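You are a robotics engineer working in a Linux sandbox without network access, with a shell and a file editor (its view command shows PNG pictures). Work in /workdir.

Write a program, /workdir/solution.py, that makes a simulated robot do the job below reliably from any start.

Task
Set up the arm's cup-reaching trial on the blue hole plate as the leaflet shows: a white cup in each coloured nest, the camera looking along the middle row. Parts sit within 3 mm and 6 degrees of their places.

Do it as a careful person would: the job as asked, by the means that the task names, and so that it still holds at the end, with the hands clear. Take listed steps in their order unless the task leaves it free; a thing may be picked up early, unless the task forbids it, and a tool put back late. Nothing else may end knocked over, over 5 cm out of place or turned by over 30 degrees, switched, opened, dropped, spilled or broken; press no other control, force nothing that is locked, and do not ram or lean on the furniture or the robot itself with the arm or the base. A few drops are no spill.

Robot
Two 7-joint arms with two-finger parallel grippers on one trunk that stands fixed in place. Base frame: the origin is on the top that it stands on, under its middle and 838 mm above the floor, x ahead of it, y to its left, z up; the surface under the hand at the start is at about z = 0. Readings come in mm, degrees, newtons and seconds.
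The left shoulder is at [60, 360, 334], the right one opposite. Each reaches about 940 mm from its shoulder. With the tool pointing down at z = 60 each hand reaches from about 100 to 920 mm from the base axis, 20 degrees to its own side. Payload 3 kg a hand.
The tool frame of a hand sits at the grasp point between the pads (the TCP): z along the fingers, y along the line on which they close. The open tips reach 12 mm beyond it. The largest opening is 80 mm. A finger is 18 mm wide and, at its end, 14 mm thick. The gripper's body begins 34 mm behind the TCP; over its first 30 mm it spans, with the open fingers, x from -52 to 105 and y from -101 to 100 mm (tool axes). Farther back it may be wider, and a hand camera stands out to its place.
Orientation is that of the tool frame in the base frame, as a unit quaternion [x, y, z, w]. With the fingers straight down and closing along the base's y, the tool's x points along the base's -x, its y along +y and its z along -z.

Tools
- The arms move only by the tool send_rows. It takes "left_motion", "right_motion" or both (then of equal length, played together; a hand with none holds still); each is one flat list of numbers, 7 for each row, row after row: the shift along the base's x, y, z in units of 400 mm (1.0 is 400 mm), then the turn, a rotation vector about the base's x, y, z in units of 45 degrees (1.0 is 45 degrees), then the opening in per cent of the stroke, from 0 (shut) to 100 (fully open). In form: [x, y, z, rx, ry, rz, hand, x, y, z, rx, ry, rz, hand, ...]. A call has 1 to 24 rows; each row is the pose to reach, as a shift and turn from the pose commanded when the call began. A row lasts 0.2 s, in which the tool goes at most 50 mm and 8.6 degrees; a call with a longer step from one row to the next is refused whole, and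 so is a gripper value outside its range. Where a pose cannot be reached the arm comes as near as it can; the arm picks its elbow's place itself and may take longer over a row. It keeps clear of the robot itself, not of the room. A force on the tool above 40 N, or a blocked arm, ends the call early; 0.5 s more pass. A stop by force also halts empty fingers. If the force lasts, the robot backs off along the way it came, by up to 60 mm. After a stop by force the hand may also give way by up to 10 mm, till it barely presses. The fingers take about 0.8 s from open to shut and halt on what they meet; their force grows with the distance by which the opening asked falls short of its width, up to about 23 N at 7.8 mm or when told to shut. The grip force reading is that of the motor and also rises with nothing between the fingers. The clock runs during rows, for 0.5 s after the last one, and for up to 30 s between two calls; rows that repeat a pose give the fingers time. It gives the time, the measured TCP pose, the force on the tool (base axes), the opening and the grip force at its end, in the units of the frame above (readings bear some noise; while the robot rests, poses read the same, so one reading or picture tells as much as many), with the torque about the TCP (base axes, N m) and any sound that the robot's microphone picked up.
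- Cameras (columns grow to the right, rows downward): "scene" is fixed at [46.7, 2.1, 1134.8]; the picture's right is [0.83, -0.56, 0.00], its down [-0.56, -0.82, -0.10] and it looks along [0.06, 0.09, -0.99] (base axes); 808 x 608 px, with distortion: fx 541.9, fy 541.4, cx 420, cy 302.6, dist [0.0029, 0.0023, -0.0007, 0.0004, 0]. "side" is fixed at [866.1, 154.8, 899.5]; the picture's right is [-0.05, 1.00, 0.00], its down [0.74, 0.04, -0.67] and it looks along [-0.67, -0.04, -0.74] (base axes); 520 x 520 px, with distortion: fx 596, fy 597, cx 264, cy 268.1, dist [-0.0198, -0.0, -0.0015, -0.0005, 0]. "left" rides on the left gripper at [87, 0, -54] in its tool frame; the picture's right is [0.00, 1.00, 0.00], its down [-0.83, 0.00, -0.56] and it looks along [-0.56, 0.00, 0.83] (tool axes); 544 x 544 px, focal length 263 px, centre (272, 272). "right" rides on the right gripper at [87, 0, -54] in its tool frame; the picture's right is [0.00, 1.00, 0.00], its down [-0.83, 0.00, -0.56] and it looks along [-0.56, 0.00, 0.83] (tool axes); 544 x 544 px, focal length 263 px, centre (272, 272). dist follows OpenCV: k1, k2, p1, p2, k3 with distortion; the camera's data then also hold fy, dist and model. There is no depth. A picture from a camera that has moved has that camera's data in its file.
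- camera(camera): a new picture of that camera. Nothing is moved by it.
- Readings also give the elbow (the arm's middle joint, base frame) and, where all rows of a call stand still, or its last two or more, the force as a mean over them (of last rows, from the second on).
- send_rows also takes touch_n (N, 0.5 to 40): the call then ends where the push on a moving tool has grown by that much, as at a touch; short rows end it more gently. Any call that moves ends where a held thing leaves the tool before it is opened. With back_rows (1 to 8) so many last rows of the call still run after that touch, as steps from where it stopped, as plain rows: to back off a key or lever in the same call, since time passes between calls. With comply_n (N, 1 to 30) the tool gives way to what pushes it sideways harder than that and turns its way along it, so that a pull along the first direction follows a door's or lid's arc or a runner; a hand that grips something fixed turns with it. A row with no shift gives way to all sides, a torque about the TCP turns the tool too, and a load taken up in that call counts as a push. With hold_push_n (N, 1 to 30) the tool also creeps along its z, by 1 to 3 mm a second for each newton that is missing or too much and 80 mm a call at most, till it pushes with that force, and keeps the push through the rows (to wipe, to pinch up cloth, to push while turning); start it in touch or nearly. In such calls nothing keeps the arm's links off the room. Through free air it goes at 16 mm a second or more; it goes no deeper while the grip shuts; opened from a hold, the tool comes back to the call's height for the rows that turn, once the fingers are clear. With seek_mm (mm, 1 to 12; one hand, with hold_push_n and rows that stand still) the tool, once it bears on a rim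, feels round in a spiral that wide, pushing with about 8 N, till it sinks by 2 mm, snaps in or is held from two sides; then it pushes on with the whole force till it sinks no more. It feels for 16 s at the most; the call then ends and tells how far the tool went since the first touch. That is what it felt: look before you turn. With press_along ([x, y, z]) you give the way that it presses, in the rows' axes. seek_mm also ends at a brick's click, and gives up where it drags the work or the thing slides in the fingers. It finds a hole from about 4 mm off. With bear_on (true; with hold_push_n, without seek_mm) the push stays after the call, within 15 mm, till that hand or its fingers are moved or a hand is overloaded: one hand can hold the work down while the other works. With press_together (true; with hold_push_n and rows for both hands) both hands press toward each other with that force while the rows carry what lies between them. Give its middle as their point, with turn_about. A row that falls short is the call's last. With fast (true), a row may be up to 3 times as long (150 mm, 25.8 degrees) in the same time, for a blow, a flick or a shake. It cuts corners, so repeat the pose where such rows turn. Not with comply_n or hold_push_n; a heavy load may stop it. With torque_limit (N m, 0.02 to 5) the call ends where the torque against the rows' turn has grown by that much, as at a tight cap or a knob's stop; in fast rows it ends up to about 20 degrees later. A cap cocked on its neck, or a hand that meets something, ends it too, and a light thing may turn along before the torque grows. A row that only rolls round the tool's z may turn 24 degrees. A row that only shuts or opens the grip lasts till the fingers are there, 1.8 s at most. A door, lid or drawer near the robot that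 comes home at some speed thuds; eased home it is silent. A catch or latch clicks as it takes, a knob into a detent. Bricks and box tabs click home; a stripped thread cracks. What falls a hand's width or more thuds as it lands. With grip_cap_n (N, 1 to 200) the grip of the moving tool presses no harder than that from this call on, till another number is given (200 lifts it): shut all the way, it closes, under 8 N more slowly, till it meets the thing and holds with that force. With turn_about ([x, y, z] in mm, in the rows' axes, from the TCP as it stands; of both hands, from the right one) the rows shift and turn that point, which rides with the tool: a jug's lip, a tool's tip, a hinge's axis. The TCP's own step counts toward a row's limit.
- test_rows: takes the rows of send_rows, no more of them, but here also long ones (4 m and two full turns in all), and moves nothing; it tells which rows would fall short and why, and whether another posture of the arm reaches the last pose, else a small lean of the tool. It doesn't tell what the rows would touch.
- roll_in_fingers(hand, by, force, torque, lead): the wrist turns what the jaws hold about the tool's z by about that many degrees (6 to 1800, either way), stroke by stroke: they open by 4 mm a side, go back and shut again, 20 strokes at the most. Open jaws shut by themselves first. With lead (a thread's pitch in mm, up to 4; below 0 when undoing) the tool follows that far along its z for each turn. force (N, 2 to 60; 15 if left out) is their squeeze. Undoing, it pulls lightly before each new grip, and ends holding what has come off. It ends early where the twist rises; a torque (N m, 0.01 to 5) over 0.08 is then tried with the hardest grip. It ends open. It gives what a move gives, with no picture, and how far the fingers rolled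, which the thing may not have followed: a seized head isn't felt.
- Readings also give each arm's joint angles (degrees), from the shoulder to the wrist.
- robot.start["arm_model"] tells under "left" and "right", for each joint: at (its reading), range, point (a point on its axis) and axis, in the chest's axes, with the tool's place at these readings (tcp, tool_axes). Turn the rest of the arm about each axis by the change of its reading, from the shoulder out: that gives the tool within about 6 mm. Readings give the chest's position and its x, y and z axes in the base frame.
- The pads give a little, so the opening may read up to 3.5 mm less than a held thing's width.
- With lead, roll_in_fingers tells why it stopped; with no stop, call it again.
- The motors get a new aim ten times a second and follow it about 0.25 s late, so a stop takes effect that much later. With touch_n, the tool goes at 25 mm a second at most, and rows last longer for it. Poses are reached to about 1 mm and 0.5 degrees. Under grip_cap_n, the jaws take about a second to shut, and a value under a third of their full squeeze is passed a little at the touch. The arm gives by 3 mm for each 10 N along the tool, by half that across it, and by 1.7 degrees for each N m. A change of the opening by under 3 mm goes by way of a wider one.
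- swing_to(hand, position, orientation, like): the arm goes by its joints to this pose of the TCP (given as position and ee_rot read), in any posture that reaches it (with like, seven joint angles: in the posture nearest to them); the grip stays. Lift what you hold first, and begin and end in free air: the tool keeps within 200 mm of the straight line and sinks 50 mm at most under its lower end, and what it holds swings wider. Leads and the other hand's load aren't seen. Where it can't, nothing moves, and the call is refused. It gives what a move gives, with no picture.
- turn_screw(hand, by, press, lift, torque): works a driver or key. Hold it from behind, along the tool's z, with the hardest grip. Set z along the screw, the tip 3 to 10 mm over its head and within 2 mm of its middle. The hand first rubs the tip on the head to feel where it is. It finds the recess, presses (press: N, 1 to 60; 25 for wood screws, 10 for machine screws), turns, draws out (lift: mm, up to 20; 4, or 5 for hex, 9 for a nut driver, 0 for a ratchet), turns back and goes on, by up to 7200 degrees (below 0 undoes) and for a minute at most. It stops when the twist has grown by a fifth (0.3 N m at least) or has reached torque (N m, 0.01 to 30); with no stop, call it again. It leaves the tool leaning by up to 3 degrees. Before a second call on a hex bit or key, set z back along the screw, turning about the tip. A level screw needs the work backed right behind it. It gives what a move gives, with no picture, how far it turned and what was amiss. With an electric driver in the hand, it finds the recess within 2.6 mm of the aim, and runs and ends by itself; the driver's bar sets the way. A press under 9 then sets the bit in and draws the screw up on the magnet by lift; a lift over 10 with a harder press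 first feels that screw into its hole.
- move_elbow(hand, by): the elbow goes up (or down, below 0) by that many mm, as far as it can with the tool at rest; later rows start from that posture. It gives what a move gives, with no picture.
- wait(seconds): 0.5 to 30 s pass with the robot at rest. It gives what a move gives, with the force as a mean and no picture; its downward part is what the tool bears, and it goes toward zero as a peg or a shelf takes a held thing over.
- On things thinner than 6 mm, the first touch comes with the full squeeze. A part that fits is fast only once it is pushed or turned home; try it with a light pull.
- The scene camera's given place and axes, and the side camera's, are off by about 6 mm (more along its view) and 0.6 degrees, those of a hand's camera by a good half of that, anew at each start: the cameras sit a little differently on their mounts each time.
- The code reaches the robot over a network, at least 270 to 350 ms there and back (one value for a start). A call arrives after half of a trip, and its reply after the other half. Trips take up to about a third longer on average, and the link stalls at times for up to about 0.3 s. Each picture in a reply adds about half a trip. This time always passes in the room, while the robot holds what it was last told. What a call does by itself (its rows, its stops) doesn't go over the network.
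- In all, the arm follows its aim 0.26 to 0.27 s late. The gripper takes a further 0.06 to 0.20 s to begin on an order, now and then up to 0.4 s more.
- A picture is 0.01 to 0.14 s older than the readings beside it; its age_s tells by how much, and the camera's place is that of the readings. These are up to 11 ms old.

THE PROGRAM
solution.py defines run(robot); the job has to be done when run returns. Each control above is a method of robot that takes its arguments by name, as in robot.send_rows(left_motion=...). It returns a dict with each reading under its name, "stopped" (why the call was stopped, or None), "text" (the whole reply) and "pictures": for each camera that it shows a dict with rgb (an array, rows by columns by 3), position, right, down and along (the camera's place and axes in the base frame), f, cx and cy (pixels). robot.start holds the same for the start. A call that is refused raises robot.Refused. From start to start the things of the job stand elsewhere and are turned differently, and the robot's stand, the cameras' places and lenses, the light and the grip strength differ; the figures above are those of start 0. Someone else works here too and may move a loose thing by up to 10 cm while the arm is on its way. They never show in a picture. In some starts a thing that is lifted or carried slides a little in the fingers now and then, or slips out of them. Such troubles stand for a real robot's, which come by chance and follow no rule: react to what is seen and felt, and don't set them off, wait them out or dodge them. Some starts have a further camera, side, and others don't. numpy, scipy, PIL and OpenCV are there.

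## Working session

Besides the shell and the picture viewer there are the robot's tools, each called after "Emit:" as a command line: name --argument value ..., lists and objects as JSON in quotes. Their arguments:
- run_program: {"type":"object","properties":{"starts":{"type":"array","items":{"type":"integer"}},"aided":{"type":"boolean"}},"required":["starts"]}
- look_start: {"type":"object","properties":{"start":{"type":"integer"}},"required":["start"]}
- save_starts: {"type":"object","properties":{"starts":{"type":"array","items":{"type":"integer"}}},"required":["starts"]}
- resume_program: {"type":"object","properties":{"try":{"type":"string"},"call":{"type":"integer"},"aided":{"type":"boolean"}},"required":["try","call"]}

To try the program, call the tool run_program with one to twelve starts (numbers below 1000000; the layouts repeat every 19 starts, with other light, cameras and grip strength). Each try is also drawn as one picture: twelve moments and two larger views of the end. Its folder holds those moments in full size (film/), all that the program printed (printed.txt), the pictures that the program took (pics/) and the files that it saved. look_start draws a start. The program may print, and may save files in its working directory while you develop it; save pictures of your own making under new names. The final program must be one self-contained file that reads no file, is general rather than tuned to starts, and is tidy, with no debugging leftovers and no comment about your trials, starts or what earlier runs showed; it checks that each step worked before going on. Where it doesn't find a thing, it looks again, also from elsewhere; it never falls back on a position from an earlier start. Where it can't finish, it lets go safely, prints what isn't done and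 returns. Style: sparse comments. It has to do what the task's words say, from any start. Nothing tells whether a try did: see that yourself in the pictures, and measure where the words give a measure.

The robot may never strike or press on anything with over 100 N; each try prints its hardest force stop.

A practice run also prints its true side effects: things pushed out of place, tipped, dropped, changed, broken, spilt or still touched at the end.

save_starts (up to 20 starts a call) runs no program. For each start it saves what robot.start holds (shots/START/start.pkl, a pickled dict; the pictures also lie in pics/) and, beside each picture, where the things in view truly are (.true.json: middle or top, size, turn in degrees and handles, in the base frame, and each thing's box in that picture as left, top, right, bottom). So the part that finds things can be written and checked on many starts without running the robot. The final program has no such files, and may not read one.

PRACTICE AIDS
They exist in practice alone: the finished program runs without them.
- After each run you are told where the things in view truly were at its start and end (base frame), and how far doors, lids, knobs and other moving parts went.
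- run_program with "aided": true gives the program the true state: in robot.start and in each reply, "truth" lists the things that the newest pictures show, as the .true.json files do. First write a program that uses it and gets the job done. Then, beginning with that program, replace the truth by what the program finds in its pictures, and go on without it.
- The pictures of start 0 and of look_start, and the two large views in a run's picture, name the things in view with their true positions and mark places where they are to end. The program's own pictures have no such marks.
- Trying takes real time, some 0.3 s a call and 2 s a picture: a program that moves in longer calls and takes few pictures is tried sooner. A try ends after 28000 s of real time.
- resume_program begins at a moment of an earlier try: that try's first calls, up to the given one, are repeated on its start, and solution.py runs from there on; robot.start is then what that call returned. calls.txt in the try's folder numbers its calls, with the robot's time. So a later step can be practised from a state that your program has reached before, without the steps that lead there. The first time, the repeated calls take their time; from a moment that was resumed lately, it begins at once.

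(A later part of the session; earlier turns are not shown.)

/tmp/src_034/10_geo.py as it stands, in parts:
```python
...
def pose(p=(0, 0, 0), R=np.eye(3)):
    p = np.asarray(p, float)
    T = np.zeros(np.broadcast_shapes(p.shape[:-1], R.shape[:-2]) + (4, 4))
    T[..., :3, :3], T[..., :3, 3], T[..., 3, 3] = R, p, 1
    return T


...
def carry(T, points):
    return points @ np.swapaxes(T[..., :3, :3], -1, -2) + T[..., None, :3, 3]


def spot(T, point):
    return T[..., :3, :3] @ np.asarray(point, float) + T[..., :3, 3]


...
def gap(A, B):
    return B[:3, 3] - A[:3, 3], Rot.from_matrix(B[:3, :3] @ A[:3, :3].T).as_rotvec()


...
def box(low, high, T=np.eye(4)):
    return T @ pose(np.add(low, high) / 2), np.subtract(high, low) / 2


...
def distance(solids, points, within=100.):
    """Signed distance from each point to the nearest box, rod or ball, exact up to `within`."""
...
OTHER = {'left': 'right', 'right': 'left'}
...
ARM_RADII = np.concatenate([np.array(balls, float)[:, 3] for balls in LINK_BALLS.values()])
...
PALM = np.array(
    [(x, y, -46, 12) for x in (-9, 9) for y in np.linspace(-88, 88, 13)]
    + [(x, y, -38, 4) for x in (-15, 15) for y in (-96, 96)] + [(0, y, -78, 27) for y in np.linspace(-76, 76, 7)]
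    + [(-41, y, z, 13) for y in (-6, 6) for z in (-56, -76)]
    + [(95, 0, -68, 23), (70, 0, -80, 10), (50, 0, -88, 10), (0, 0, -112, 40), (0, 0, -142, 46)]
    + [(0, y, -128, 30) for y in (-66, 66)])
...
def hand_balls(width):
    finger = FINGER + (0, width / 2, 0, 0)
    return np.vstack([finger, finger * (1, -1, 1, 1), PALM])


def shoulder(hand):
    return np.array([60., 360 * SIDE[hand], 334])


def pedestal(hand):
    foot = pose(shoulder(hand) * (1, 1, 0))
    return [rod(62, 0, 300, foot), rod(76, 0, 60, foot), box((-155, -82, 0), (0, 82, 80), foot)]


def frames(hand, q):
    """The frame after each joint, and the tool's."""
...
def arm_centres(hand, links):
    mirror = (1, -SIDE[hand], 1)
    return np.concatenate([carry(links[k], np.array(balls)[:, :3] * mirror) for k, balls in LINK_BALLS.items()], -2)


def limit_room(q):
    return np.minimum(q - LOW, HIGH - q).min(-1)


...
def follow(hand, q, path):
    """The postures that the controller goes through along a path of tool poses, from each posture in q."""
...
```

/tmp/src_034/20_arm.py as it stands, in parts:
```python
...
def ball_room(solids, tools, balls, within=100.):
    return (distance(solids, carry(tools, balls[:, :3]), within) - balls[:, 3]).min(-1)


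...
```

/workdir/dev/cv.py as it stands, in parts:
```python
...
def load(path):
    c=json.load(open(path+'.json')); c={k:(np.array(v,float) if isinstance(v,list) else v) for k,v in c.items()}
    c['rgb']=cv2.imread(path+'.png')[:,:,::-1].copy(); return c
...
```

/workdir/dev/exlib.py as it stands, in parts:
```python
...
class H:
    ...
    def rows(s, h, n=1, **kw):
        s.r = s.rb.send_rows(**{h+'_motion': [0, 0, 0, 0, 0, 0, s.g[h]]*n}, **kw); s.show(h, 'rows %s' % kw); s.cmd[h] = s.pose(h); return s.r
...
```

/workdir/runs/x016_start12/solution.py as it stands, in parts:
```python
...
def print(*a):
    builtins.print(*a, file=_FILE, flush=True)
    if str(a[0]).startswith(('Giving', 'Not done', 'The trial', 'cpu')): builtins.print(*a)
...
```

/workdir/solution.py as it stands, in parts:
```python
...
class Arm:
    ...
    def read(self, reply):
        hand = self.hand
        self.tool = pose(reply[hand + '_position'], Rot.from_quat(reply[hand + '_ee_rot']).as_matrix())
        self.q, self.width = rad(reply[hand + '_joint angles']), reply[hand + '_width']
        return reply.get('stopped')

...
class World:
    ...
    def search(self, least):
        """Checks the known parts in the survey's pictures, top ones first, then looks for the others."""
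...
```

```bash
cd /workdir; cp /tmp/final_034.py solution.py; export OMP_NUM_THREADS=1 OPENBLAS_NUM_THREADS=1; cat > dev/selfcol2.py <<'EOF'
import sys,pickle,re
exec(open('src/10_geo.py').read())
np.set_printoptions(suppress=True,precision=0,linewidth=200)
L=pickle.load(open('runs/035_start292/log.pkl','rb'))
print(L[0][4]); print(L[1][4])
for h,q,path,op,txt in L:
    o=OTHER[h]
    m=re.search(r'\(row (\d+): ([^;]*);',txt)
    n=int(m.group(1))-1 if m else 24
    Q=follow(h,q[None],path)[0]; c=arm_centres(h,frames(h,Q))
    hb=hand_balls(op); d=distance(pedestal(o),carry(path,hb[:,:3]),300)-hb[:,3]
    k=len(hb)-len(PALM)
    C=np.c_[d[:,:k].min(1),d[:,k:].min(1),(distance(pedestal(o),c,300)-ARM_RADII).min(1),np.degrees(limit_room(Q))]
    if m: print(h[0],op,n,m.group(2)[:28].ljust(28),'min before',C[:n].min(0) if n else None,'at',C[n],hb[k+d[n,k:].argmin()],carry(path[n],hb[:,:3])[k+d[n,k:].argmin()])
    else: print(h[0],op,'free',C.min(0))
EOF
python3 dev/selfcol2.py
```

```text
right hand would fall short: row 8, 9, 10, 11, 12, 13, 14, 15, 16, 17, 18, 19, 20, 21, 22, 23, 24 (row 8: the arm would meet the other arm; short by 20.0 mm and 2.0 degrees; no clear posture reaches the last pose from here)
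right hand would fall short: row 4, 5, 6, 7, 8, 9, 10, 11, 12, 13, 14, 15, 16, 17, 18, 19, 20, 21, 22, 23, 24 (row 4: the arm would meet the other arm; short by 16.0 mm and 2.0 degrees; no clear posture reaches the last pose from here)
r 80 7 the arm would meet the other min before [129.  33.  84.  26.] at [118.  25.  68.  41.] [ 95.   0. -68.  23.] [126. 272. 233.]
r 80 3 the arm would meet the other min before [165.  74. 166.  20.] at [149.  57. 147.  18.] [ 95.   0. -68.  23.] [157. 258. 316.]
r 80 5 the arm would meet the other min before [144.  47. 110.  19.] at [131.  37.  90.  18.] [ 95.   0. -68.  23.] [164. 295. 265.]
r 80 3 the arm would meet the other min before [166.  72. 166.  28.] at [149.  55. 146.  39.] [ 95.   0. -68.  23.] [148. 253. 317.]
r 80 2 the arm would meet the other min before [185.  88. 183.  27.] at [165.  69. 163.  32.] [ 95.   0. -68.  23.] [141. 233. 324.]
r 80 3 the arm would meet the other min before [158.  78. 172.  30.] at [138.  65. 153.  49.] [ 95.   0. -68.  23.] [135. 231. 318.]
r 80 6 the arm would meet the other min before [125.  34. 105.  26.] at [111.  25.  87.  39.] [ 95.   0. -68.  23.] [150. 298. 270.]
r 80 2 the arm would meet the other min before [186.  93. 189.  27.] at [168.  74. 170.  32.] [ 95.   0. -68.  23.] [156. 242. 335.]
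r 80 6 the arm would meet the other min before [124.  39.  98.  29.] at [111.  30.  79.  43.] [ 95.   0. -68.  23.] [127. 266. 262.]
r 80 3 the arm would meet the other min before [167.  73. 172.  26.] at [149.  55. 153.  33.] [ 95.   0. -68.  23.] [164. 271. 323.]
r 80 6 the arm would meet the other min before [113.  33. 112.  23.] at [98. 24. 95. 23.] [ 95.   0. -68.  23.] [159. 316. 270.]
r 80 3 the arm would meet the other min before [174.  69. 160.  26.] at [159.  52. 138.  33.] [ 95.   0. -68.  23.] [156. 263. 311.]
r 80 2 the arm would meet the other min before [187.  87. 182.  26.] at [170.  66. 161.  28.] [ 95.   0. -68.  23.] [146. 240. 326.]
r 80 9 the arm would meet the other min before [85. 45. 95.  9.] at [75. 40. 86.  9.] [ 95.   0. -68.  23.] [154. 277. 242.]
r 80 6 the arm would meet the other min before [129.  36. 102.  25.] at [116.  27.  84.  31.] [ 95.   0. -68.  23.] [161. 311. 260.]
r 80 2 the arm would meet the other min before [184.  83. 178.  24.] at [168.  60. 154.  23.] [ 95.   0. -68.  23.] [151. 251. 321.]
r 80 3 the arm would meet the other min before [165.  72. 167.  24.] at [149.  55. 147.  24.] [ 95.   0. -68.  23.] [158. 262. 315.]
r 80 7 the arm would meet the other min before [120.  40. 103.  17.] at [109.  33.  89.  16.] [ 95.   0. -68.  23.] [156. 292. 258.]
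r 80 5 the arm would meet the other min before [131.  34. 108.  23.] at [116.  22.  86.  23.] [ 95.   0. -68.  23.] [151. 305. 270.]
r 80 2 the arm would meet the other min before [181.  96. 192.  30.] at [160.  82. 176.  41.] [ 95.   0. -68.  23.] [135. 216. 332.]
r 80 6 the arm would meet the other min before [131.  49. 108.  18.] at [119.  42.  92.  17.] [ 95.   0. -68.  23.] [169. 296. 256.]
r 80 2 the arm would meet the other min before [181.  86. 181.  28.] at [159.  66. 159.  35.] [ 95.   0. -68.  23.] [139. 234. 322.]
r 80 3 the arm would meet the other min before [159.  75. 161.  31.] at [139.  63. 139.  51.] [ 95.   0. -68.  23.] [142. 237. 308.]
r 80 7 the arm would meet the other min before [112.  39.  98.  28.] at [99. 33. 84. 45.] [ 95.   0. -68.  23.] [ 96. 247. 242.]
r 80 7 the arm would meet the other min before [114.  56. 104.  19.] at [102.  52.  90.  18.] [ 95.   0. -68.  23.] [190. 318. 260.]
r 80 13 the arm would meet the robot min before [41. 58. 80. 39.] at [29. 51. 76. 38.] [-15.  96. -38.   4.] [ 89. 247. 141.]
r 80 7 the arm would meet the other min before [118.  71.  89.  53.] at [106.  59.  73.  56.] [-41.  -6. -56.  13.] [145. 257. 212.]
r 80 12 the arm would meet the robot min before [64. 48. 82. 43.] at [53. 42. 77. 42.] [-41.   6. -56.  13.] [154. 290. 142.]
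r 80 12 the arm would meet the robot min before [49. 37. 68. 49.] at [40. 30. 60. 48.] [-41.   6. -56.  13.] [154. 311. 171.]
r 80 14 the arm would meet the robot min before [59. 45. 46. 50.] at [53. 41. 40. 48.] [-41.  -6. -56.  13.] [172. 331. 147.]
r 80 9 the arm would meet the other min before [62. 41. 60. 55.] at [50. 31. 47. 60.] [-41.  -6. -56.  13.] [139. 290. 202.]
r 80 11 the arm would meet the robot min before [46. 30. 55. 55.] at [36. 19. 45. 59.] [  0.  76. -78.  27.] [115. 267. 185.]
r 80 10 the arm would meet the robot min before [51. 39. 72. 54.] at [40. 30. 61. 55.] [-41.  -6. -56.  13.] [143. 294. 175.]
r 80 10 the arm would meet the robot min before [57. 42. 60. 55.] at [45. 32. 53. 58.] [  0.  76. -78.  27.] [116. 253. 193.]
r 80 9 the arm would meet the robot min before [55. 42. 92. 56.] at [42. 28. 81. 60.] [-15.  96. -38.   4.] [ 86. 270. 212.]
r 80 9 the arm would meet the other min before [65. 42. 69. 54.] at [53. 29. 59. 54.] [  0.  76. -78.  27.] [104. 250. 201.]
r 80 11 the arm would meet the robot min before [44. 27. 56. 55.] at [34. 16. 45. 60.] [  0.  76. -78.  27.] [111. 268. 200.]
r 80 11 the arm would meet the robot min before [49. 37. 90. 36.] at [35. 28. 84. 34.] [-41.  -6. -56.  13.] [120. 275. 161.]
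r 80 11 the arm would meet the robot min before [45. 28. 47. 56.] at [34. 18. 35. 57.] [  0.  76. -78.  27.] [119. 271. 198.]
r 80 10 the arm would meet the robot min before [52. 37. 87. 29.] at [37. 28. 80. 26.] [-15.  96. -38.   4.] [ 45. 268. 154.]
r 80 11 the arm would meet the robot min before [ 44.  33. 120.  31.] at [ 34.  22. 116.  30.] [-15. -96. -38.   4.] [139. 320. 164.]
r 80 8 the arm would meet the other min before [106.  69.  83.  52.] at [94. 59. 71. 52.] [-41.  -6. -56.  13.] [139. 251. 195.]
r 80 9 the arm would meet the other min before [106.  69.  83.  52.] at [97. 61. 73. 52.] [-41.   6. -56.  13.] [149. 258. 187.]
r 80 13 the arm would meet the robot min before [61. 32. 70. 48.] at [50. 26. 64. 47.] [-41.   6. -56.  13.] [143. 302. 157.]
r 80 7 the arm would meet the other min before [108.  71. 105.  46.] at [97. 60. 90. 44.] [-41.   6. -56.  13.] [128. 244. 235.]
r 80 11 the arm would meet the robot min before [45. 47. 90. 45.] at [34. 39. 84. 44.] [-41.  -6. -56.  13.] [126. 267. 174.]
r 80 8 the arm would meet the other min before [ 48.  29. 108.  56.] at [34. 16. 94. 56.] [-15.  96. -38.   4.] [118. 303. 221.]
r 80 5 the arm would meet the other min before [100.  79. 130.  55.] at [ 80.  58. 108.  58.] [  0.  76. -78.  27.] [121. 226. 281.]
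r 80 14 the arm would meet the robot min before [57. 21. 51. 46.] at [48. 15. 46. 45.] [-41.  -6. -56.  13.] [134. 309. 158.]
r 80 7 the arm would meet the other min before [94. 67. 99. 53.] at [78. 55. 82. 54.] [-41.  -6. -56.  13.] [133. 252. 234.]
r 0 9 the arm would meet the other min before [72.  3. 89. 55.] at [62. -6. 80. 54.] [ 15.  96. -38.   4.] [107. 323. 196.]
r 0 11 the arm would meet the robot min before [73.  5. 67. 55.] at [66. -1. 57. 57.] [ 15.  96. -38.   4.] [120. 337. 158.]
r 0 12 the arm would meet the other min before [57.  2. 51. 46.] at [44. -8. 42. 44.] [ 95.   0. -68.  23.] [ 99. 294. 188.]
r 0 3 the arm would meet the other min before [150.  81. 197.  48.] at [135.  67. 180.  47.] [-15.  96. -38.   4.] [141. 254. 299.]
r 0 4 the arm would meet the other min before [138.  66. 164.  55.] at [124.  53. 145.  59.] [-15.  96. -38.   4.] [153. 286. 262.]
r 0 3 the arm would meet the other min before [150.  77. 179.  55.] at [135.  62. 156.  57.] [-15.  96. -38.   4.] [149. 268. 277.]
r 0 16 the arm would meet the robot min before [ 39.  48. 106.  32.] at [ 34.  43. 104.  33.] [-41.  -6. -56.  13.] [136. 269. 124.]
r 0 11 the arm would meet the robot min before [62. 19. 59. 45.] at [55.  7. 52. 43.] [ 95.   0. -68.  23.] [ 89. 272. 187.]
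r 0 10 the arm would meet the other min before [79. 10. 86. 54.] at [70.  2. 80. 55.] [-15.  96. -38.   4.] [118. 324. 171.]
r 0 4 the arm would meet the other min before [136.  64. 163.  51.] at [122.  50. 144.  51.] [ 15.  96. -38.   4.] [136. 272. 267.]
r 0 12 the arm would meet the other min before [57. -6. 89. 29.] at [ 49. -15.  82.  27.] [ 95.   0. -68.  23.] [ 90. 297. 218.]
r 0 11 the arm would meet the robot min before [51. 14. 70. 52.] at [42.  3. 60. 50.] [ 95.   0. -68.  23.] [115. 291. 239.]
r 0 3 the arm would meet the other min before [153.  82. 184.  52.] at [139.  68. 164.  52.] [-15.  96. -38.   4.] [156. 267. 278.]
r 0 12 the arm would meet the other min before [51. 12. 54. 47.] at [44.  9. 47. 45.] [  0.  76. -78.  27.] [158. 350. 189.]
r 0 15 the arm would meet the robot min before [47. 31. 82. 37.] at [38. 29. 78. 36.] [ 15.  96. -38.   4.] [153. 342. 155.]
r 0 11 the arm would meet the robot min before [60. 17. 55. 55.] at [46.  6. 45. 53.] [ 95.   0. -68.  23.] [105. 281. 191.]
r 0 12 the arm would meet the other min before [61.  7. 94. 41.] at [51.  1. 88. 40.] [ 15.  96. -38.   4.] [ 95. 303. 177.]
r 0 10 the arm would meet the robot min before [83. 14. 79. 55.] at [76.  7. 68. 59.] [ 15.  96. -38.   4.] [129. 334. 159.]
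r 0 14 the arm would meet the robot min before [54. 30. 96. 51.] at [47. 28. 94. 49.] [-15.  96. -38.   4.] [125. 293. 159.]
r 0 3 the arm would meet the other min before [158.  87. 194.  48.] at [145.  74. 177.  46.] [-15.  96. -38.   4.] [154. 256. 290.]
r 0 4 the arm would meet the other min before [144.  72. 171.  47.] at [132.  60. 153.  46.] [ 15.  96. -38.   4.] [139. 262. 271.]
r 0 3 the arm would meet the other min before [150.  79. 176.  50.] at [135.  62. 153.  50.] [  0.  76. -78.  27.] [153. 242. 311.]
r 0 3 the arm would meet the other min before [147.  75. 179.  55.] at [131.  59. 157.  58.] [-15.  96. -38.   4.] [152. 275. 278.]
r 0 12 the arm would meet the robot min before [59. 14. 67. 51.] at [52. 12. 59. 49.] [ 15.  96. -38.   4.] [137. 372. 165.]
r 0 3 the arm would meet the other min before [154.  83. 180.  51.] at [141.  68. 158.  51.] [  0.  76. -78.  27.] [161. 242. 313.]
l 80 3 the arm would meet the other min before [168.  66. 149.  34.] at [151.  49. 127.  41.] [ 95.   0. -68.  23.] [ 153. -264.  307.]
l 80 7 the arm would meet the other min before [116.  26.  98.  32.] at [105.  16.  82.  39.] [ 95.   0. -68.  23.] [ 141. -298.  264.]
l 80 6 the arm would meet the other min before [124.  33. 101.  32.] at [111.  23.  84.  34.] [ 95.   0. -68.  23.] [ 155. -308.  267.]
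l 80 7 the arm would meet the other min before [117.  45.  98.  35.] at [105.  39.  84.  49.] [ 95.   0. -68.  23.] [ 122. -252.  250.]
l 80 3 the arm would meet the other min before [172.  80. 167.  28.] at [158.  65. 151.  28.] [ 95.   0. -68.  23.] [ 154. -246.  320.]
l 80 7 the arm would meet the other min before [118.  37. 106.  32.] at [106.  29.  92.  41.] [ 95.   0. -68.  23.] [ 135. -274.  255.]
l 80 6 the arm would meet the other min before [137.  37.  92.  34.] at [126.  27.  74.  46.] [ 95.   0. -68.  23.] [ 143. -285.  256.]
l 80 4 the arm would meet the other min before [145.  42. 113.  25.] at [128.  28.  89.  23.] [ 95.   0. -68.  23.] [ 154. -298.  275.]
l 80 2 the arm would meet the other min before [185.  90. 178.  34.] at [166.  70. 158.  40.] [ 95.   0. -68.  23.] [ 156. -244.  331.]
l 80 8 the arm would meet the other min before [112.  52. 103.  35.] at [102.  47.  92.  45.] [ 95.   0. -68.  23.] [ 133. -249.  246.]
l 80 3 the arm would meet the other min before [171.  76. 165.  34.] at [154.  61. 148.  41.] [ 95.   0. -68.  23.] [ 144. -243.  319.]
l 80 2 the arm would meet the other min before [182.  91. 181.  35.] at [162.  73. 162.  42.] [ 95.   0. -68.  23.] [ 142. -233.  335.]
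l 80 2 the arm would meet the other min before [185.  90. 179.  34.] at [166.  70. 159.  39.] [ 95.   0. -68.  23.] [ 149. -239.  331.]
l 80 2 the arm would meet the other min before [183.  86. 174.  32.] at [166.  64. 151.  32.] [ 95.   0. -68.  23.] [ 164. -261.  330.]
l 80 3 the arm would meet the other min before [168.  80. 164.  36.] at [151.  68. 148.  47.] [ 95.   0. -68.  23.] [ 127. -223.  314.]
l 80 2 the arm would meet the other min before [187.  87. 172.  34.] at [170.  65. 148.  39.] [ 95.   0. -68.  23.] [ 161. -254.  328.]
l 80 6 the arm would meet the other min before [115.  33. 102.  22.] at [101.  23.  85.  22.] [ 95.   0. -68.  23.] [ 147. -296.  260.]
l 80 3 the arm would meet the other min before [171.  66. 150.  31.] at [157.  48. 128.  31.] [ 95.   0. -68.  23.] [ 154. -267.  307.]
l 80 3 the arm would meet the other min before [167.  79. 164.  36.] at [149.  68. 147.  48.] [ 95.   0. -68.  23.] [ 130. -225.  315.]
l 80 8 the arm would meet the other min before [120.  32.  80.  33.] at [111.  25.  67.  49.] [ 95.   0. -68.  23.] [ 127. -272.  233.]
l 80 8 the arm would meet the other min before [117.  39. 108.  31.] at [107.  33.  97.  33.] [ 95.   0. -68.  23.] [ 152. -287.  260.]
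l 80 5 the arm would meet the other min before [132.  39. 115.  22.] at [117.  29.  97.  20.] [ 95.   0. -68.  23.] [ 161. -307.  283.]
l 80 6 the arm would meet the other min before [116.  43.  97.  22.] at [101.  36.  80.  21.] [ 95.   0. -68.  23.] [ 175. -321.  258.]
l 80 4 the arm would meet the other min before [151.  61. 145.  32.] at [136.  48. 128.  34.] [ 95.   0. -68.  23.] [ 154. -267.  306.]
l 80 3 the arm would meet the other min before [171.  76. 160.  34.] at [156.  60. 141.  41.] [ 95.   0. -68.  23.] [ 150. -248.  315.]
l 80 9 the arm would meet the other min before [94. 60. 70. 54.] at [84. 51. 60. 56.] [-41.  -6. -56.  13.] [ 161. -286.  175.]
l 80 13 the arm would meet the robot min before [44. 35. 69. 51.] at [37. 29. 61. 50.] [-41.   6. -56.  13.] [ 144. -299.  172.]
l 80 12 the arm would meet the robot min before [52. 45. 55. 55.] at [43. 39. 48. 52.] [-41.  -6. -56.  13.] [ 167. -321.  143.]
l 80 14 the arm would meet the robot min before [48. 50. 78. 43.] at [42. 46. 72. 42.] [-41.  -6. -56.  13.] [ 160. -293.  164.]
l 80 6 the arm would meet the other min before [ 89.  71. 113.  55.] at [72. 53. 95. 61.] [  0. -76. -78.  27.] [ 125. -234.  271.]
l 80 9 the arm would meet the robot min before [50. 27. 93. 40.] at [36. 12. 84. 38.] [-15.  96. -38.   4.] [ 129. -323.  189.]
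l 80 13 the arm would meet the robot min before [63. 42. 74. 51.] at [52. 36. 68. 51.] [-41.  -6. -56.  13.] [ 141. -284.  159.]
l 80 11 the arm would meet the robot min before [48. 32. 77. 51.] at [38. 22. 68. 49.] [-15. -96. -38.   4.] [ 115. -291.  207.]
l 80 17 the arm would meet the robot min before [30. 50. 79. 50.] at [25. 46. 78. 48.] [-15. -96. -38.   4.] [ 104. -257.  125.]
l 80 22 the arm would meet the robot min before [33. 42. 73. 23.] at [32. 41. 73. 23.] [-41.  -6. -56.  13.] [ 161. -296.   90.]
l 80 6 the arm would meet the other min before [ 88.  69. 127.  56.] at [ 70.  49. 111.  63.] [-15. -96. -38.   4.] [ 110. -257.  247.]
l 80 11 the arm would meet the robot min before [48. 55. 96. 24.] at [38. 48. 90. 22.] [-41.  -6. -56.  13.] [ 159. -287.  166.]
l 80 14 the arm would meet the robot min before [56. 46. 54. 55.] at [47. 42. 49. 56.] [-41.  -6. -56.  13.] [ 168. -314.  137.]
l 80 6 the arm would meet the other min before [100.  78. 112.  54.] at [84. 65. 93. 56.] [-41.  -6. -56.  13.] [ 161. -262.  251.]
l 80 8 the arm would meet the other min before [91. 58. 97. 41.] at [79. 47. 84. 39.] [-41.   6. -56.  13.] [ 136. -264.  227.]
l 80 11 the arm would meet the robot min before [44. 22. 91. 41.] at [34. 10. 84. 40.] [-15.  96. -38.   4.] [ 125. -319.  188.]
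l 80 11 the arm would meet the robot min before [69. 40. 53. 55.] at [60. 34. 43. 60.] [-41.  -6. -56.  13.] [ 161. -319.  161.]
l 80 13 the arm would meet the robot min before [46. 27. 71. 45.] at [35. 20. 64. 44.] [-41.   6. -56.  13.] [ 129. -295.  165.]
l 80 9 the arm would meet the robot min before [49. 25. 95. 56.] at [36. 12. 81. 61.] [-15. -96. -38.   4.] [ 115. -305.  216.]
l 80 11 the arm would meet the other min before [52. 29. 74. 47.] at [42. 17. 67. 46.] [-15.  96. -38.   4.] [ 134. -321.  153.]
l 80 10 the arm would meet the other min before [53. 28. 48. 56.] at [41. 20. 39. 60.] [-41.  -6. -56.  13.] [ 148. -325.  182.]
l 80 11 the arm would meet the robot min before [46. 29. 74. 54.] at [36. 19. 64. 57.] [-15.  96. -38.   4.] [ 145. -365.  151.]
l 80 9 the arm would meet the robot min before [53. 41. 73. 51.] at [39. 27. 63. 50.] [ -9.  88. -46.  12.] [ 160. -345.  181.]
l 80 10 the arm would meet the robot min before [49. 24. 63. 57.] at [39. 12. 51. 55.] [-15. -96. -38.   4.] [ 113. -303.  178.]
l 80 11 the arm would meet the other min before [56. 40. 59. 51.] at [46. 33. 52. 50.] [-41.  -6. -56.  13.] [ 154. -307.  177.]
l 0 12 the arm would meet the robot min before [61. 17. 87. 52.] at [50. 13. 82. 52.] [ 15. -96. -38.   4.] [ 129. -322.  159.]
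l 0 5 the arm would meet the other min before [138.  70. 176.  45.] at [128.  61. 164.  44.] [ 15. -96. -38.   4.] [ 127. -252.  271.]
l 0 3 the arm would meet the other min before [157.  86. 187.  50.] at [144.  73. 167.  49.] [-15. -96. -38.   4.] [ 160. -264.  277.]
l 0 10 the arm would meet the other min before [68.  6. 64. 54.] at [60.  2. 57. 53.] [ 15. -96. -38.   4.] [ 128. -361.  160.]
l 0 2 the arm would meet the other min before [166.  95. 203.  52.] at [149.  77. 180.  52.] [-15. -96. -38.   4.] [ 159. -257.  299.]
l 0 12 the arm would meet the robot min before [73.  8. 95. 42.] at [62.  3. 90. 41.] [-15. -96. -38.   4.] [ 109. -312.  157.]
l 0 4 the arm would meet the other min before [133.  62. 162.  48.] at [118.  47. 142.  46.] [ 15. -96. -38.   4.] [ 134. -274.  262.]
l 0 12 the arm would meet the robot min before [43. 13. 73. 28.] at [35. 10. 67. 25.] [  9. -88. -46.  12.] [ 143. -351.  172.]
l 0 9 the arm would meet the other min before [78.  9. 95. 53.] at [68. -0. 85. 51.] [ 15. -96. -38.   4.] [ 110. -317.  205.]
l 0 12 the arm would meet the robot min before [59. 15. 86. 47.] at [47. 10. 81. 47.] [ 15. -96. -38.   4.] [ 123. -317.  164.]
l 0 7 the arm would meet the other min before [109.  45. 146.  41.] at [ 99.  36. 135.  37.] [ 15. -96. -38.   4.] [ 124. -280.  242.]
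l 0 4 the arm would meet the other min before [141.  70. 163.  54.] at [128.  56. 144.  57.] [  0. -76. -78.  27.] [ 167. -261.  299.]
l 0 13 the arm would meet the robot min before [46. 48. 94. 33.] at [39. 41. 88. 32.] [-41.  -6. -56.  13.] [ 140. -276.  168.]
l 0 15 the arm would meet the robot min before [46. 37. 86. 52.] at [40. 36. 84. 51.] [ 15. -96. -38.   4.] [ 161. -344.  128.]
l 0 8 the arm would meet the other min before [77. 14. 80. 54.] at [66.  5. 65. 53.] [ 15. -96. -38.   4.] [ 127. -336.  199.]
l 0 12 the arm would meet the robot min before [ 52.  17. 104.  24.] at [ 39.  14. 101.  23.] [-15. -96. -38.   4.] [  78. -283.  160.]
l 0 12 the arm would meet the robot min before [62.  8. 88. 37.] at [49.  2. 82. 36.] [-15. -96. -38.   4.] [ 115. -320.  167.]
l 0 3 the arm would meet the other min before [155.  83. 181.  54.] at [141.  68. 159.  55.] [  0. -76. -78.  27.] [ 169. -248.  312.]
l 0 3 the arm would meet the other min before [156.  85. 194.  48.] at [143.  73. 176.  47.] [-15. -96. -38.   4.] [ 148. -253.  286.]
l 0 4 the arm would meet the other min before [139.  66. 162.  51.] at [125.  53. 142.  51.] [ 15. -96. -38.   4.] [ 137. -269.  263.]
l 0 11 the arm would meet the robot min before [47. 11. 82. 44.] at [38.  7. 73. 42.] [ 15. -96. -38.   4.] [ 132. -347.  198.]
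l 0 13 the arm would meet the robot min before [58. 38. 93. 42.] at [50. 36. 89. 42.] [-15. -96. -38.   4.] [ 100. -266.  144.]
l 0 18 the arm would meet the robot min before [29. 51. 79. 46.] at [26. 48. 78. 45.] [-41.  -6. -56.  13.] [ 174. -313.  108.]
l 0 11 the arm would meet the robot min before [57. 12. 78. 31.] at [47.  8. 71. 28.] [ 15. -96. -38.   4.] [ 129. -334.  161.]
l 0 4 the arm would meet the other min before [144.  75. 187.  46.] at [131.  65. 173.  44.] [-15. -96. -38.   4.] [ 141. -257.  281.]
```

```bash
cd /workdir; export OMP_NUM_THREADS=1 OPENBLAS_NUM_THREADS=1; cat > dev/selfcol3.py <<'EOF'
import sys,pickle,re
exec(open('src/10_geo.py').read())
np.set_printoptions(suppress=True,precision=1,linewidth=200)
L=pickle.load(open('runs/035_start292/log.pkl','rb'))
free,hit,info=[],[],[]
for h,q,path,op,txt in L:
    o=OTHER[h]; m=re.search(r'\(row (\d+): ([^;]*);',txt); n=int(m.group(1))-1
    S=pose(-shoulder(o)*(1,1,0))
    free+=list(S@path[max(0,n-3):n])
    if 'robot' in m.group(2): hit.append(S@path[n]); info.append((h,op,S@path[n-1]))
free,hit=np.array(free),np.array(hit); prev=np.array([i[2] for i in info])
def D(T,p): return np.hypot(*spot(T,p)[...,:2].T)
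for z in range(10,-220,-10):
    f=D(free,(0,0,z)); lo=np.sort(f)[:3]; print(z,lo,(D(hit,(0,0,z))<lo[0]).sum(),len(hit))
pickle.dump((free,hit,prev),open('/tmp/sc.pkl','wb'))
left=np.ones(len(hit),bool)
P=np.array(list(itertools.product(range(-60,101,10),range(-90,91,10),range(10,-220,-5))),float)
F=np.array([D(free,p).min() for p in P]); H=np.array([D(hit,p) for p in P])<F[:,None]
for _ in range(6):
    k=(H&left).sum(1).argmax(); print(P[k],F[k].round(1),(H[k]&left).sum()); left&=~H[k]
print(left.sum())
EOF
python3 dev/selfcol3.py
```

```text
10 [113.8 114.5 115. ] 9 54
0 [118.2 119.4 120.5] 6 54
-10 [122. 125. 126.] 6 54
-20 [125.8 129.2 130.5] 6 54
-30 [129.6 132.3 132.4] 5 54
-40 [133.4 134.1 135.7] 4 54
-50 [135.9 137.3 138.9] 3 54
-60 [137.8 141.1 142.2] 3 54
-70 [139.6 143.4 144.5] 3 54
-80 [141.4 144.5 146.2] 2 54
-90 [143.2 145.6 147.8] 1 54
-100 [145.1 146.6 149.4] 1 54
-110 [146.9 147.7 151.1] 1 54
-120 [148.7 148.8 152.7] 1 54
-130 [149.9 150.5 154.3] 1 54
-140 [151.  152.4 156. ] 1 54
-150 [152.2 154.2 157.6] 1 54
-160 [153.3 156.  159.2] 2 54
-170 [154.4 157.9 160.2] 2 54
-180 [155.5 159.7 160.7] 2 54
-190 [156.7 161.2 161.5] 2 54
-200 [157.8 161.7 163.4] 1 54
-210 [159.  162.2 165.2] 1 54
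[-30.  60.  10.] 85.6 12
[-10. -30. -25.] 119.5 11
[-30. -90. -45.] 80.1 5
[ 0. 20. 10.] 113.0 4
[-60. -70.  10.] 54.4 2
[-60.  20. -85.] 90.9 2
18
```

```bash
cd /workdir; export OMP_NUM_THREADS=1 OPENBLAS_NUM_THREADS=1; cat > dev/selfcol4.py <<'EOF'
import sys,pickle,re
exec(open('src/10_geo.py').read())
np.set_printoptions(suppress=True,precision=0,linewidth=200)
L=pickle.load(open('runs/035_start292/log.pkl','rb'))
free,hit=[],[]
def pts(T,op): hb=hand_balls(op); return np.c_[carry(T,hb[:,:3]),hb[:,3]]
for h,q,path,op,txt in L:
    o=OTHER[h]; m=re.search(r'\(row (\d+): ([^;]*);',txt); n=int(m.group(1))-1
    S=pose(-shoulder(o)*(1,1,0))
    free+=[pts(S@T,op) for T in path[max(0,n-2):n]]
    if 'robot' in m.group(2): hit.append(pts(S@path[n],op))
free,hit=np.array(free),np.array(hit)
def d(X,a,b,c): return (distance([box((-155,-b,-100),(a,b,c))],X[...,:3],300)-X[...,3]).min(-1)
res=[]
for a,b,c in itertools.product(range(56,110,4),range(78,130,4),range(120,170,4)):
    f,g=d(free,a,b,c),d(hit,a,b,c); res.append((np.sort(g)[-3:].mean()-np.sort(f)[:3].mean(),a,b,c,f.min(),g.max()))
res.sort(); print(np.array(res[:10]))
for abc in (res[0][1:4],(72,95,140)):
    print(np.sort(d(free,*abc))[:30]); print(np.sort(d(hit,*abc)))
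# own pedestal
L=pickle.load(open('runs/007_start0/log.pkl','rb'))
for h,q,T0,T1,txt in L:
    sh,tw=gap(T0,T1); s=np.arange(1,25)/24; path=pose(T0[:3,3]+np.outer(s,sh),Rot.from_rotvec(np.outer(s,tw)).as_matrix()@T0[:3,:3])
    m=re.search(r'\(row (\d+): ([^;]*);',txt); n=int(m.group(1))-1 if m else 24
    S=pose(-shoulder(h)*(1,1,0)); X=np.array([pts(S@T,80) for T in path]); e=d(X,72,95,140)
    p=ball_room(pedestal(h),path,PALM)
    if n and (e[:n+1].min()<40 or p[:n+1].min()<50): print(h,n,m and m.group(2)[:30],e[:n].min().round(),e[min(n,23)].round(),'ped',p[:n].min().round(),p[min(n,23)].round())
EOF
python3 dev/selfcol4.py
```

```text
[[ 15.  80.  78. 152.  -1.  16.]
 [ 15.  84.  78. 152.  -5.  13.]
 [ 16.  80.  78. 156.  -3.  16.]
 [ 16.  80.  78. 148.  -1.  17.]
 [ 16. 104. 102. 160. -25.  -7.]
 [ 16. 108. 102. 164. -29. -11.]
 [ 16. 108. 102. 168. -29. -11.]
 [ 16. 108. 106. 164. -29. -11.]
 [ 16. 100.  98. 156. -21.  -3.]
 [ 16.  88.  82. 152.  -9.   9.]]
[-1. -1. -1. -0. -0.  1.  1.  2.  2.  2.  2.  3.  3.  3.  3.  4.  4.  4.  4.  4.  4.  4.  5.  5.  5.  5.  5.  6.  6.  6.]
[-14. -10. -10.  -9.  -8.  -8.  -8.  -7.  -7.  -6.  -6.  -6.  -6.  -5.  -5.  -5.  -5.  -4.  -3.  -3.  -2.  -2.  -2.  -2.  -1.  -1.   0.   0.   1.   1.   1.   2.   2.   2.   2.   2.   2.   4.   6.
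   6.   6.   7.   8.   8.   9.   9.   9.   9.  10.  10.  10.  10.  16.  16.]
[-8. -8. -7. -6. -5. -5. -5. -4. -4. -4. -2. -2. -2. -1. -1. -1.  0.  0.  1.  2.  2.  2.  2.  3.  3.  3.  3.  4.  4.  5.]
[-17. -16. -14. -13. -11. -11. -10.  -9.  -9.  -8.  -8.  -7.  -7.  -7.  -6.  -6.  -5.  -2.  -2.  -1.  -1.  -0.   1.   1.   1.   1.   1.   2.   3.   4.   5.   5.   5.   6.   7.   7.   8.   8.   9.
   9.   9.  10.  10.  10.  13.  13.  14.  17.  18.  19.  20.  23.  25.  25.]Traceback (most recent call last):
  File "/workdir/dev/selfcol4.py", line 26, in <module>
    p=ball_room(pedestal(h),path,PALM)
      ^^^^^^^^^
NameError: name 'ball_room' is not defined
```

```bash
cd /workdir; export OMP_NUM_THREADS=1 OPENBLAS_NUM_THREADS=1; cat > dev/selfcol5.py <<'EOF'
import sys,pickle,re
exec(open('src/10_geo.py').read())
np.set_printoptions(suppress=True,precision=0,linewidth=200)
def pts(T,op): hb=hand_balls(op); return np.c_[carry(T,hb[:,:3]),hb[:,3]]
def d(X,a=80,b=78,c=152): return (distance([box((-155,-b,-100),(a,b,c))],X[...,:3],300)-X[...,3])
L=pickle.load(open('runs/035_start292/log.pkl','rb')); rows=[]
for h,q,path,op,txt in L:
    o=OTHER[h]; m=re.search(r'\(row (\d+): ([^;]*);',txt); n=int(m.group(1))-1
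    S=pose(-shoulder(o)*(1,1,0))
    if 'robot' in m.group(2):
        A,B=pts(S@path[n-1],op),pts(S@path[n],op); k=d(B).argmin(); rows.append((d(B).min().round(),d(A).min().round(),op,tuple(hand_balls(op)[k].round().tolist()),tuple(B[k,:3].round().tolist())))
for r in sorted(rows): print(*r)
L=pickle.load(open('runs/007_start0/log.pkl','rb'))
for h,q,T0,T1,txt in L:
    sh,tw=gap(T0,T1); s=np.arange(1,25)/24; path=pose(T0[:3,3]+np.outer(s,sh),Rot.from_rotvec(np.outer(s,tw)).as_matrix()@T0[:3,:3])
    m=re.search(r'\(row (\d+): ([^;]*);',txt); n=int(m.group(1))-1 if m else 24
    S=pose(-shoulder(h)*(1,1,0)); X=np.array([pts(S@T,80) for T in path]); e=d(X).min(1)
    p=(distance(pedestal(h),carry(path,PALM[:,:3]))-PALM[:,3]).min(1); j=min(n,23); k=d(X[j]).argmin()
    if n and (e[:n+1].min()<25 or p[:n+1].min()<50): print(h,n,m and m.group(2)[15:34],e[:n].min().round(),e[j].round(),'ped',p[:n].min().round(),p[j].round(),hand_balls(80)[k],X[j,k,:3])
EOF
python3 dev/selfcol5.py
```

```text
-14.0 -0.0 80 (-9.0, 44.0, -46.0, 12.0) (78.0, -76.0, 148.0)
-10.0 1.0 0 (-9.0, -59.0, -46.0, 12.0) (80.0, 71.0, 154.0)
-10.0 4.0 0 (9.0, -44.0, -46.0, 12.0) (69.0, 79.0, 154.0)
-9.0 -0.0 0 (9.0, -15.0, -46.0, 12.0) (83.0, 78.0, 147.0)
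-8.0 1.0 80 (-41.0, 6.0, -56.0, 13.0) (69.0, -62.0, 157.0)
-8.0 4.0 0 (9.0, -59.0, -46.0, 12.0) (74.0, 80.0, 155.0)
-8.0 4.0 80 (-6.0, 52.0, 9.0, 3.0) (75.0, 70.0, 133.0)
-7.0 2.0 80 (-6.0, -52.0, 9.0, 3.0) (76.0, -64.0, 103.0)
-7.0 4.0 80 (-41.0, 6.0, -56.0, 13.0) (83.0, -58.0, 157.0)
-6.0 -1.0 80 (6.0, 52.0, 9.0, 3.0) (76.0, 75.0, 131.0)
-6.0 4.0 0 (9.0, -73.0, -46.0, 12.0) (82.0, 57.0, 158.0)
-6.0 4.0 0 (9.0, -73.0, -46.0, 12.0) (86.0, 55.0, 154.0)
-6.0 4.0 80 (-6.0, -43.0, 9.0, 3.0) (77.0, 75.0, 139.0)
-5.0 -1.0 0 (-9.0, 88.0, -46.0, 12.0) (76.0, -75.0, 159.0)
-5.0 5.0 80 (-41.0, -6.0, -56.0, 13.0) (81.0, 76.0, 159.0)
-5.0 6.0 80 (-9.0, 44.0, -46.0, 12.0) (78.0, -72.0, 159.0)
-5.0 7.0 0 (-9.0, 88.0, -46.0, 12.0) (84.0, -12.0, 158.0)
-4.0 2.0 80 (-4.0, -59.0, -21.0, 7.0) (83.0, 68.0, 151.0)
-3.0 -1.0 0 (-6.0, -12.0, 9.0, 3.0) (80.0, 68.0, 46.0)
-3.0 3.0 0 (6.0, -12.0, 9.0, 3.0) (80.0, 65.0, 116.0)
-2.0 5.0 80 (-9.0, 0.0, -46.0, 12.0) (82.0, 88.0, 144.0)
-2.0 7.0 80 (-9.0, -44.0, -46.0, 12.0) (86.0, 85.0, 147.0)
-2.0 10.0 80 (-41.0, -6.0, -56.0, 13.0) (60.0, -85.0, 161.0)
-2.0 15.0 80 (-9.0, 44.0, -46.0, 12.0) (78.0, -86.0, 158.0)
-1.0 3.0 0 (6.0, 12.0, 9.0, 3.0) (82.0, -77.0, 79.0)
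-1.0 9.0 80 (-9.0, 29.0, -46.0, 12.0) (87.0, -74.0, 160.0)
0.0 2.0 0 (-41.0, -6.0, -56.0, 13.0) (76.0, -91.0, 124.0)
0.0 13.0 80 (6.0, -52.0, 9.0, 3.0) (76.0, 77.0, 155.0)
1.0 5.0 80 (-41.0, 6.0, -56.0, 13.0) (94.0, -70.0, 142.0)
1.0 14.0 80 (-15.0, 96.0, -38.0, 4.0) (85.0, -5.0, 151.0)
1.0 15.0 0 (9.0, 88.0, -46.0, 12.0) (80.0, -28.0, 165.0)
2.0 3.0 80 (-6.0, -52.0, 9.0, 3.0) (85.0, 75.0, 6.0)
2.0 10.0 0 (-9.0, -88.0, -46.0, 12.0) (25.0, 88.0, 161.0)
2.0 10.0 80 (-6.0, -43.0, 9.0, 3.0) (85.0, -55.0, 103.0)
2.0 11.0 0 (-41.0, 6.0, -56.0, 13.0) (90.0, 80.0, 163.0)
2.0 11.0 80 (-9.0, 29.0, -46.0, 12.0) (92.0, -85.0, 152.0)
2.0 15.0 80 (-9.0, -44.0, -46.0, 12.0) (88.0, 89.0, 153.0)
4.0 9.0 0 (6.0, -12.0, 9.0, 3.0) (85.0, 83.0, 60.0)
6.0 12.0 80 (-6.0, 43.0, 9.0, 3.0) (53.0, -87.0, 79.0)
6.0 15.0 80 (-6.0, -43.0, 9.0, 3.0) (58.0, 87.0, 96.0)
6.0 16.0 0 (9.0, 88.0, -46.0, 12.0) (89.0, 8.0, 167.0)
7.0 16.0 80 (-41.0, -6.0, -56.0, 13.0) (79.0, 72.0, 172.0)
8.0 11.0 80 (-9.0, -44.0, -46.0, 12.0) (89.0, 96.0, 98.0)
8.0 13.0 80 (-9.0, -44.0, -46.0, 12.0) (92.0, 93.0, 131.0)
9.0 12.0 0 (-9.0, -59.0, -46.0, 12.0) (77.0, 99.0, 134.0)
9.0 14.0 0 (6.0, 12.0, 9.0, 3.0) (92.0, -55.0, 127.0)
9.0 14.0 0 (15.0, 96.0, -38.0, 4.0) (93.0, 16.0, 149.0)
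9.0 24.0 80 (-41.0, 6.0, -56.0, 13.0) (82.0, -78.0, 174.0)
10.0 18.0 80 (-41.0, -6.0, -56.0, 13.0) (100.0, 67.0, 164.0)
10.0 21.0 80 (-6.0, 43.0, 9.0, 3.0) (93.0, 55.0, 122.0)
10.0 23.0 80 (-6.0, 43.0, 9.0, 3.0) (62.0, -91.0, 150.0)
10.0 25.0 80 (-15.0, 96.0, -38.0, 4.0) (-15.0, -92.0, 154.0)
16.0 18.0 0 (95.0, 0.0, -68.0, 23.0) (45.0, -79.0, 191.0)
16.0 18.0 80 (-41.0, 6.0, -56.0, 13.0) (109.0, -40.0, 149.0)
right 14 eet the robot's bod 73.0 62.0 ped 50.0 40.0 [ 95.   0. -68.  23.] [121.  29. 227.]
right 24 None 24.0 24.0 ped 54.0 54.0 [  6. -52.   9.   3.] [107.   1.  99.]
right 24 None 4.0 4.0 ped 45.0 45.0 [  6. -52.   9.   3.] [84. 83. 65.]
right 20 eet the robot's bod 16.0 5.0 ped 43.0 33.0 [  6. -52.   9.   3.] [ 88.  49. 120.]
right 22 eet the robot's bod 7.0 -3.0 ped 35.0 26.0 [  9. -88. -46.  12.] [ 87.  58. 158.]
right 22 eet the robot's bod 14.0 7.0 ped 50.0 43.0 [-6. 52.  9.  3.] [90. 50. 91.]
right 16 ts end (1 is at the 56.0 46.0 ped 34.0 28.0 [ 6. 43.  9.  3.] [109. 117. 131.]
right 24 None 10.0 10.0 ped 54.0 54.0 [ 15.  96. -38.   4.] [ 86.  90. 101.]
right 23 eet the robot's bod 26.0 24.0 ped 54.0 54.0 [ -6. -52.   9.   3.] [ 19. 105.  68.]
right 16 ts end (1 is at the 27.0 18.0 ped 52.0 49.0 [-6. 52.  9.  3.] [ 97.  91. 126.]
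right 24 None 5.0 5.0 ped 6.0 6.0 [ 6. 43.  9.  3.] [84. 86. 74.]
right 24 None 23.0 27.0 ped 49.0 49.0 [-15.  96. -38.   4.] [111.  31. 146.]
right 13 ts end (1 is at the 65.0 56.0 ped 48.0 40.0 [ 95.   0. -68.  23.] [ 64. 107. 225.]
right 18 eet the robot's bod 6.0 -6.0 ped 26.0 17.0 [ 6. 52.  9.  3.] [ 66.  75. 130.]
right 24 None 15.0 15.0 ped 54.0 54.0 [  6. -52.   9.   3.] [59. 96. 98.]
right 13 ts end (1 is at the 71.0 63.0 ped 54.0 46.0 [ 95.   0. -68.  23.] [118.  56. 229.]
right 17 eet the robot's bod 48.0 47.0 ped 47.0 46.0 [ 6. 52.  9.  3.] [129.  79. 122.]
right 18 eet the robot's bod 20.0 12.0 ped 24.0 17.0 [ -6. -52.   9.   3.] [ 43.  93. 116.]
right 19 ts end (1 is at the 31.0 21.0 ped 49.0 41.0 [ 15. -96. -38.   4.] [ 98.  43. 169.]
right 21 eet the robot's bod 11.0 -1.0 ped 54.0 50.0 [ 6. 52.  9.  3.] [82. 71. 66.]
right 18 eet the robot's bod -1.0 -0.0 ped 50.0 42.0 [ 6. 52.  9.  3.] [ 65.  81. 103.]
right 24 None 18.0 18.0 ped 50.0 50.0 [ 95.   0. -68.  23.] [121.  60. 117.]
right 24 None 21.0 23.0 ped 54.0 54.0 [ 15. -96. -38.   4.] [ 83. 105. 150.]
right 22 eet the robot's bod 4.0 -6.0 ped 40.0 31.0 [-15.  96. -38.   4.] [ 78.  75. 146.]
right 20 eet the robot's bod 7.0 10.0 ped 14.0 5.0 [ 6. 43.  9.  3.] [53. 91. 93.]
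right 15 eet the robot's bod 20.0 8.0 ped 42.0 28.0 [ -9.  73. -46.  12.] [ 96.  65. 165.]
right 24 None 2.0 2.0 ped 40.0 40.0 [ 95.   0. -68.  23.] [105.  68. 144.]
right 22 eet the robot's bod 4.0 -8.0 ped 37.0 29.0 [ 6. 52.  9.  3.] [75. 62. 70.]
right 19 eet the robot's bod 16.0 7.0 ped 54.0 54.0 [ -6. -52.   9.   3.] [90. 80. 97.]
right 16 end (1 is at the sh 41.0 27.0 ped 54.0 50.0 [ 95.   0. -68.  23.] [130.  36. 160.]
left 24 None 18.0 25.0 ped 54.0 54.0 [ 95.   0. -68.  23.] [126. -91. 134.]
left 22 eet the robot's bod 1.0 -4.0 ped 42.0 35.0 [ -9.  88. -46.  12.] [ 88. -81. 116.]
left 24 None 11.0 11.0 ped 54.0 54.0 [ -6. -52.   9.   3.] [ 92. -84.  69.]
left 20 eet the robot's bod -3.0 -7.0 ped 39.0 29.0 [ 15.  96. -38.   4.] [ 59. -75. 140.]
left 24 None 56.0 56.0 ped 49.0 54.0 [ 95.   0. -68.  23.] [151.  14. 187.]
left 11 ts end (1 is at the 87.0 77.0 ped 54.0 49.0 [ 95.   0. -68.  23.] [  71. -114.  245.]
left 21 ts end (1 is at the 33.0 35.0 ped 47.0 54.0 [-15.  96. -38.   4.] [ -38. -117.  147.]
```

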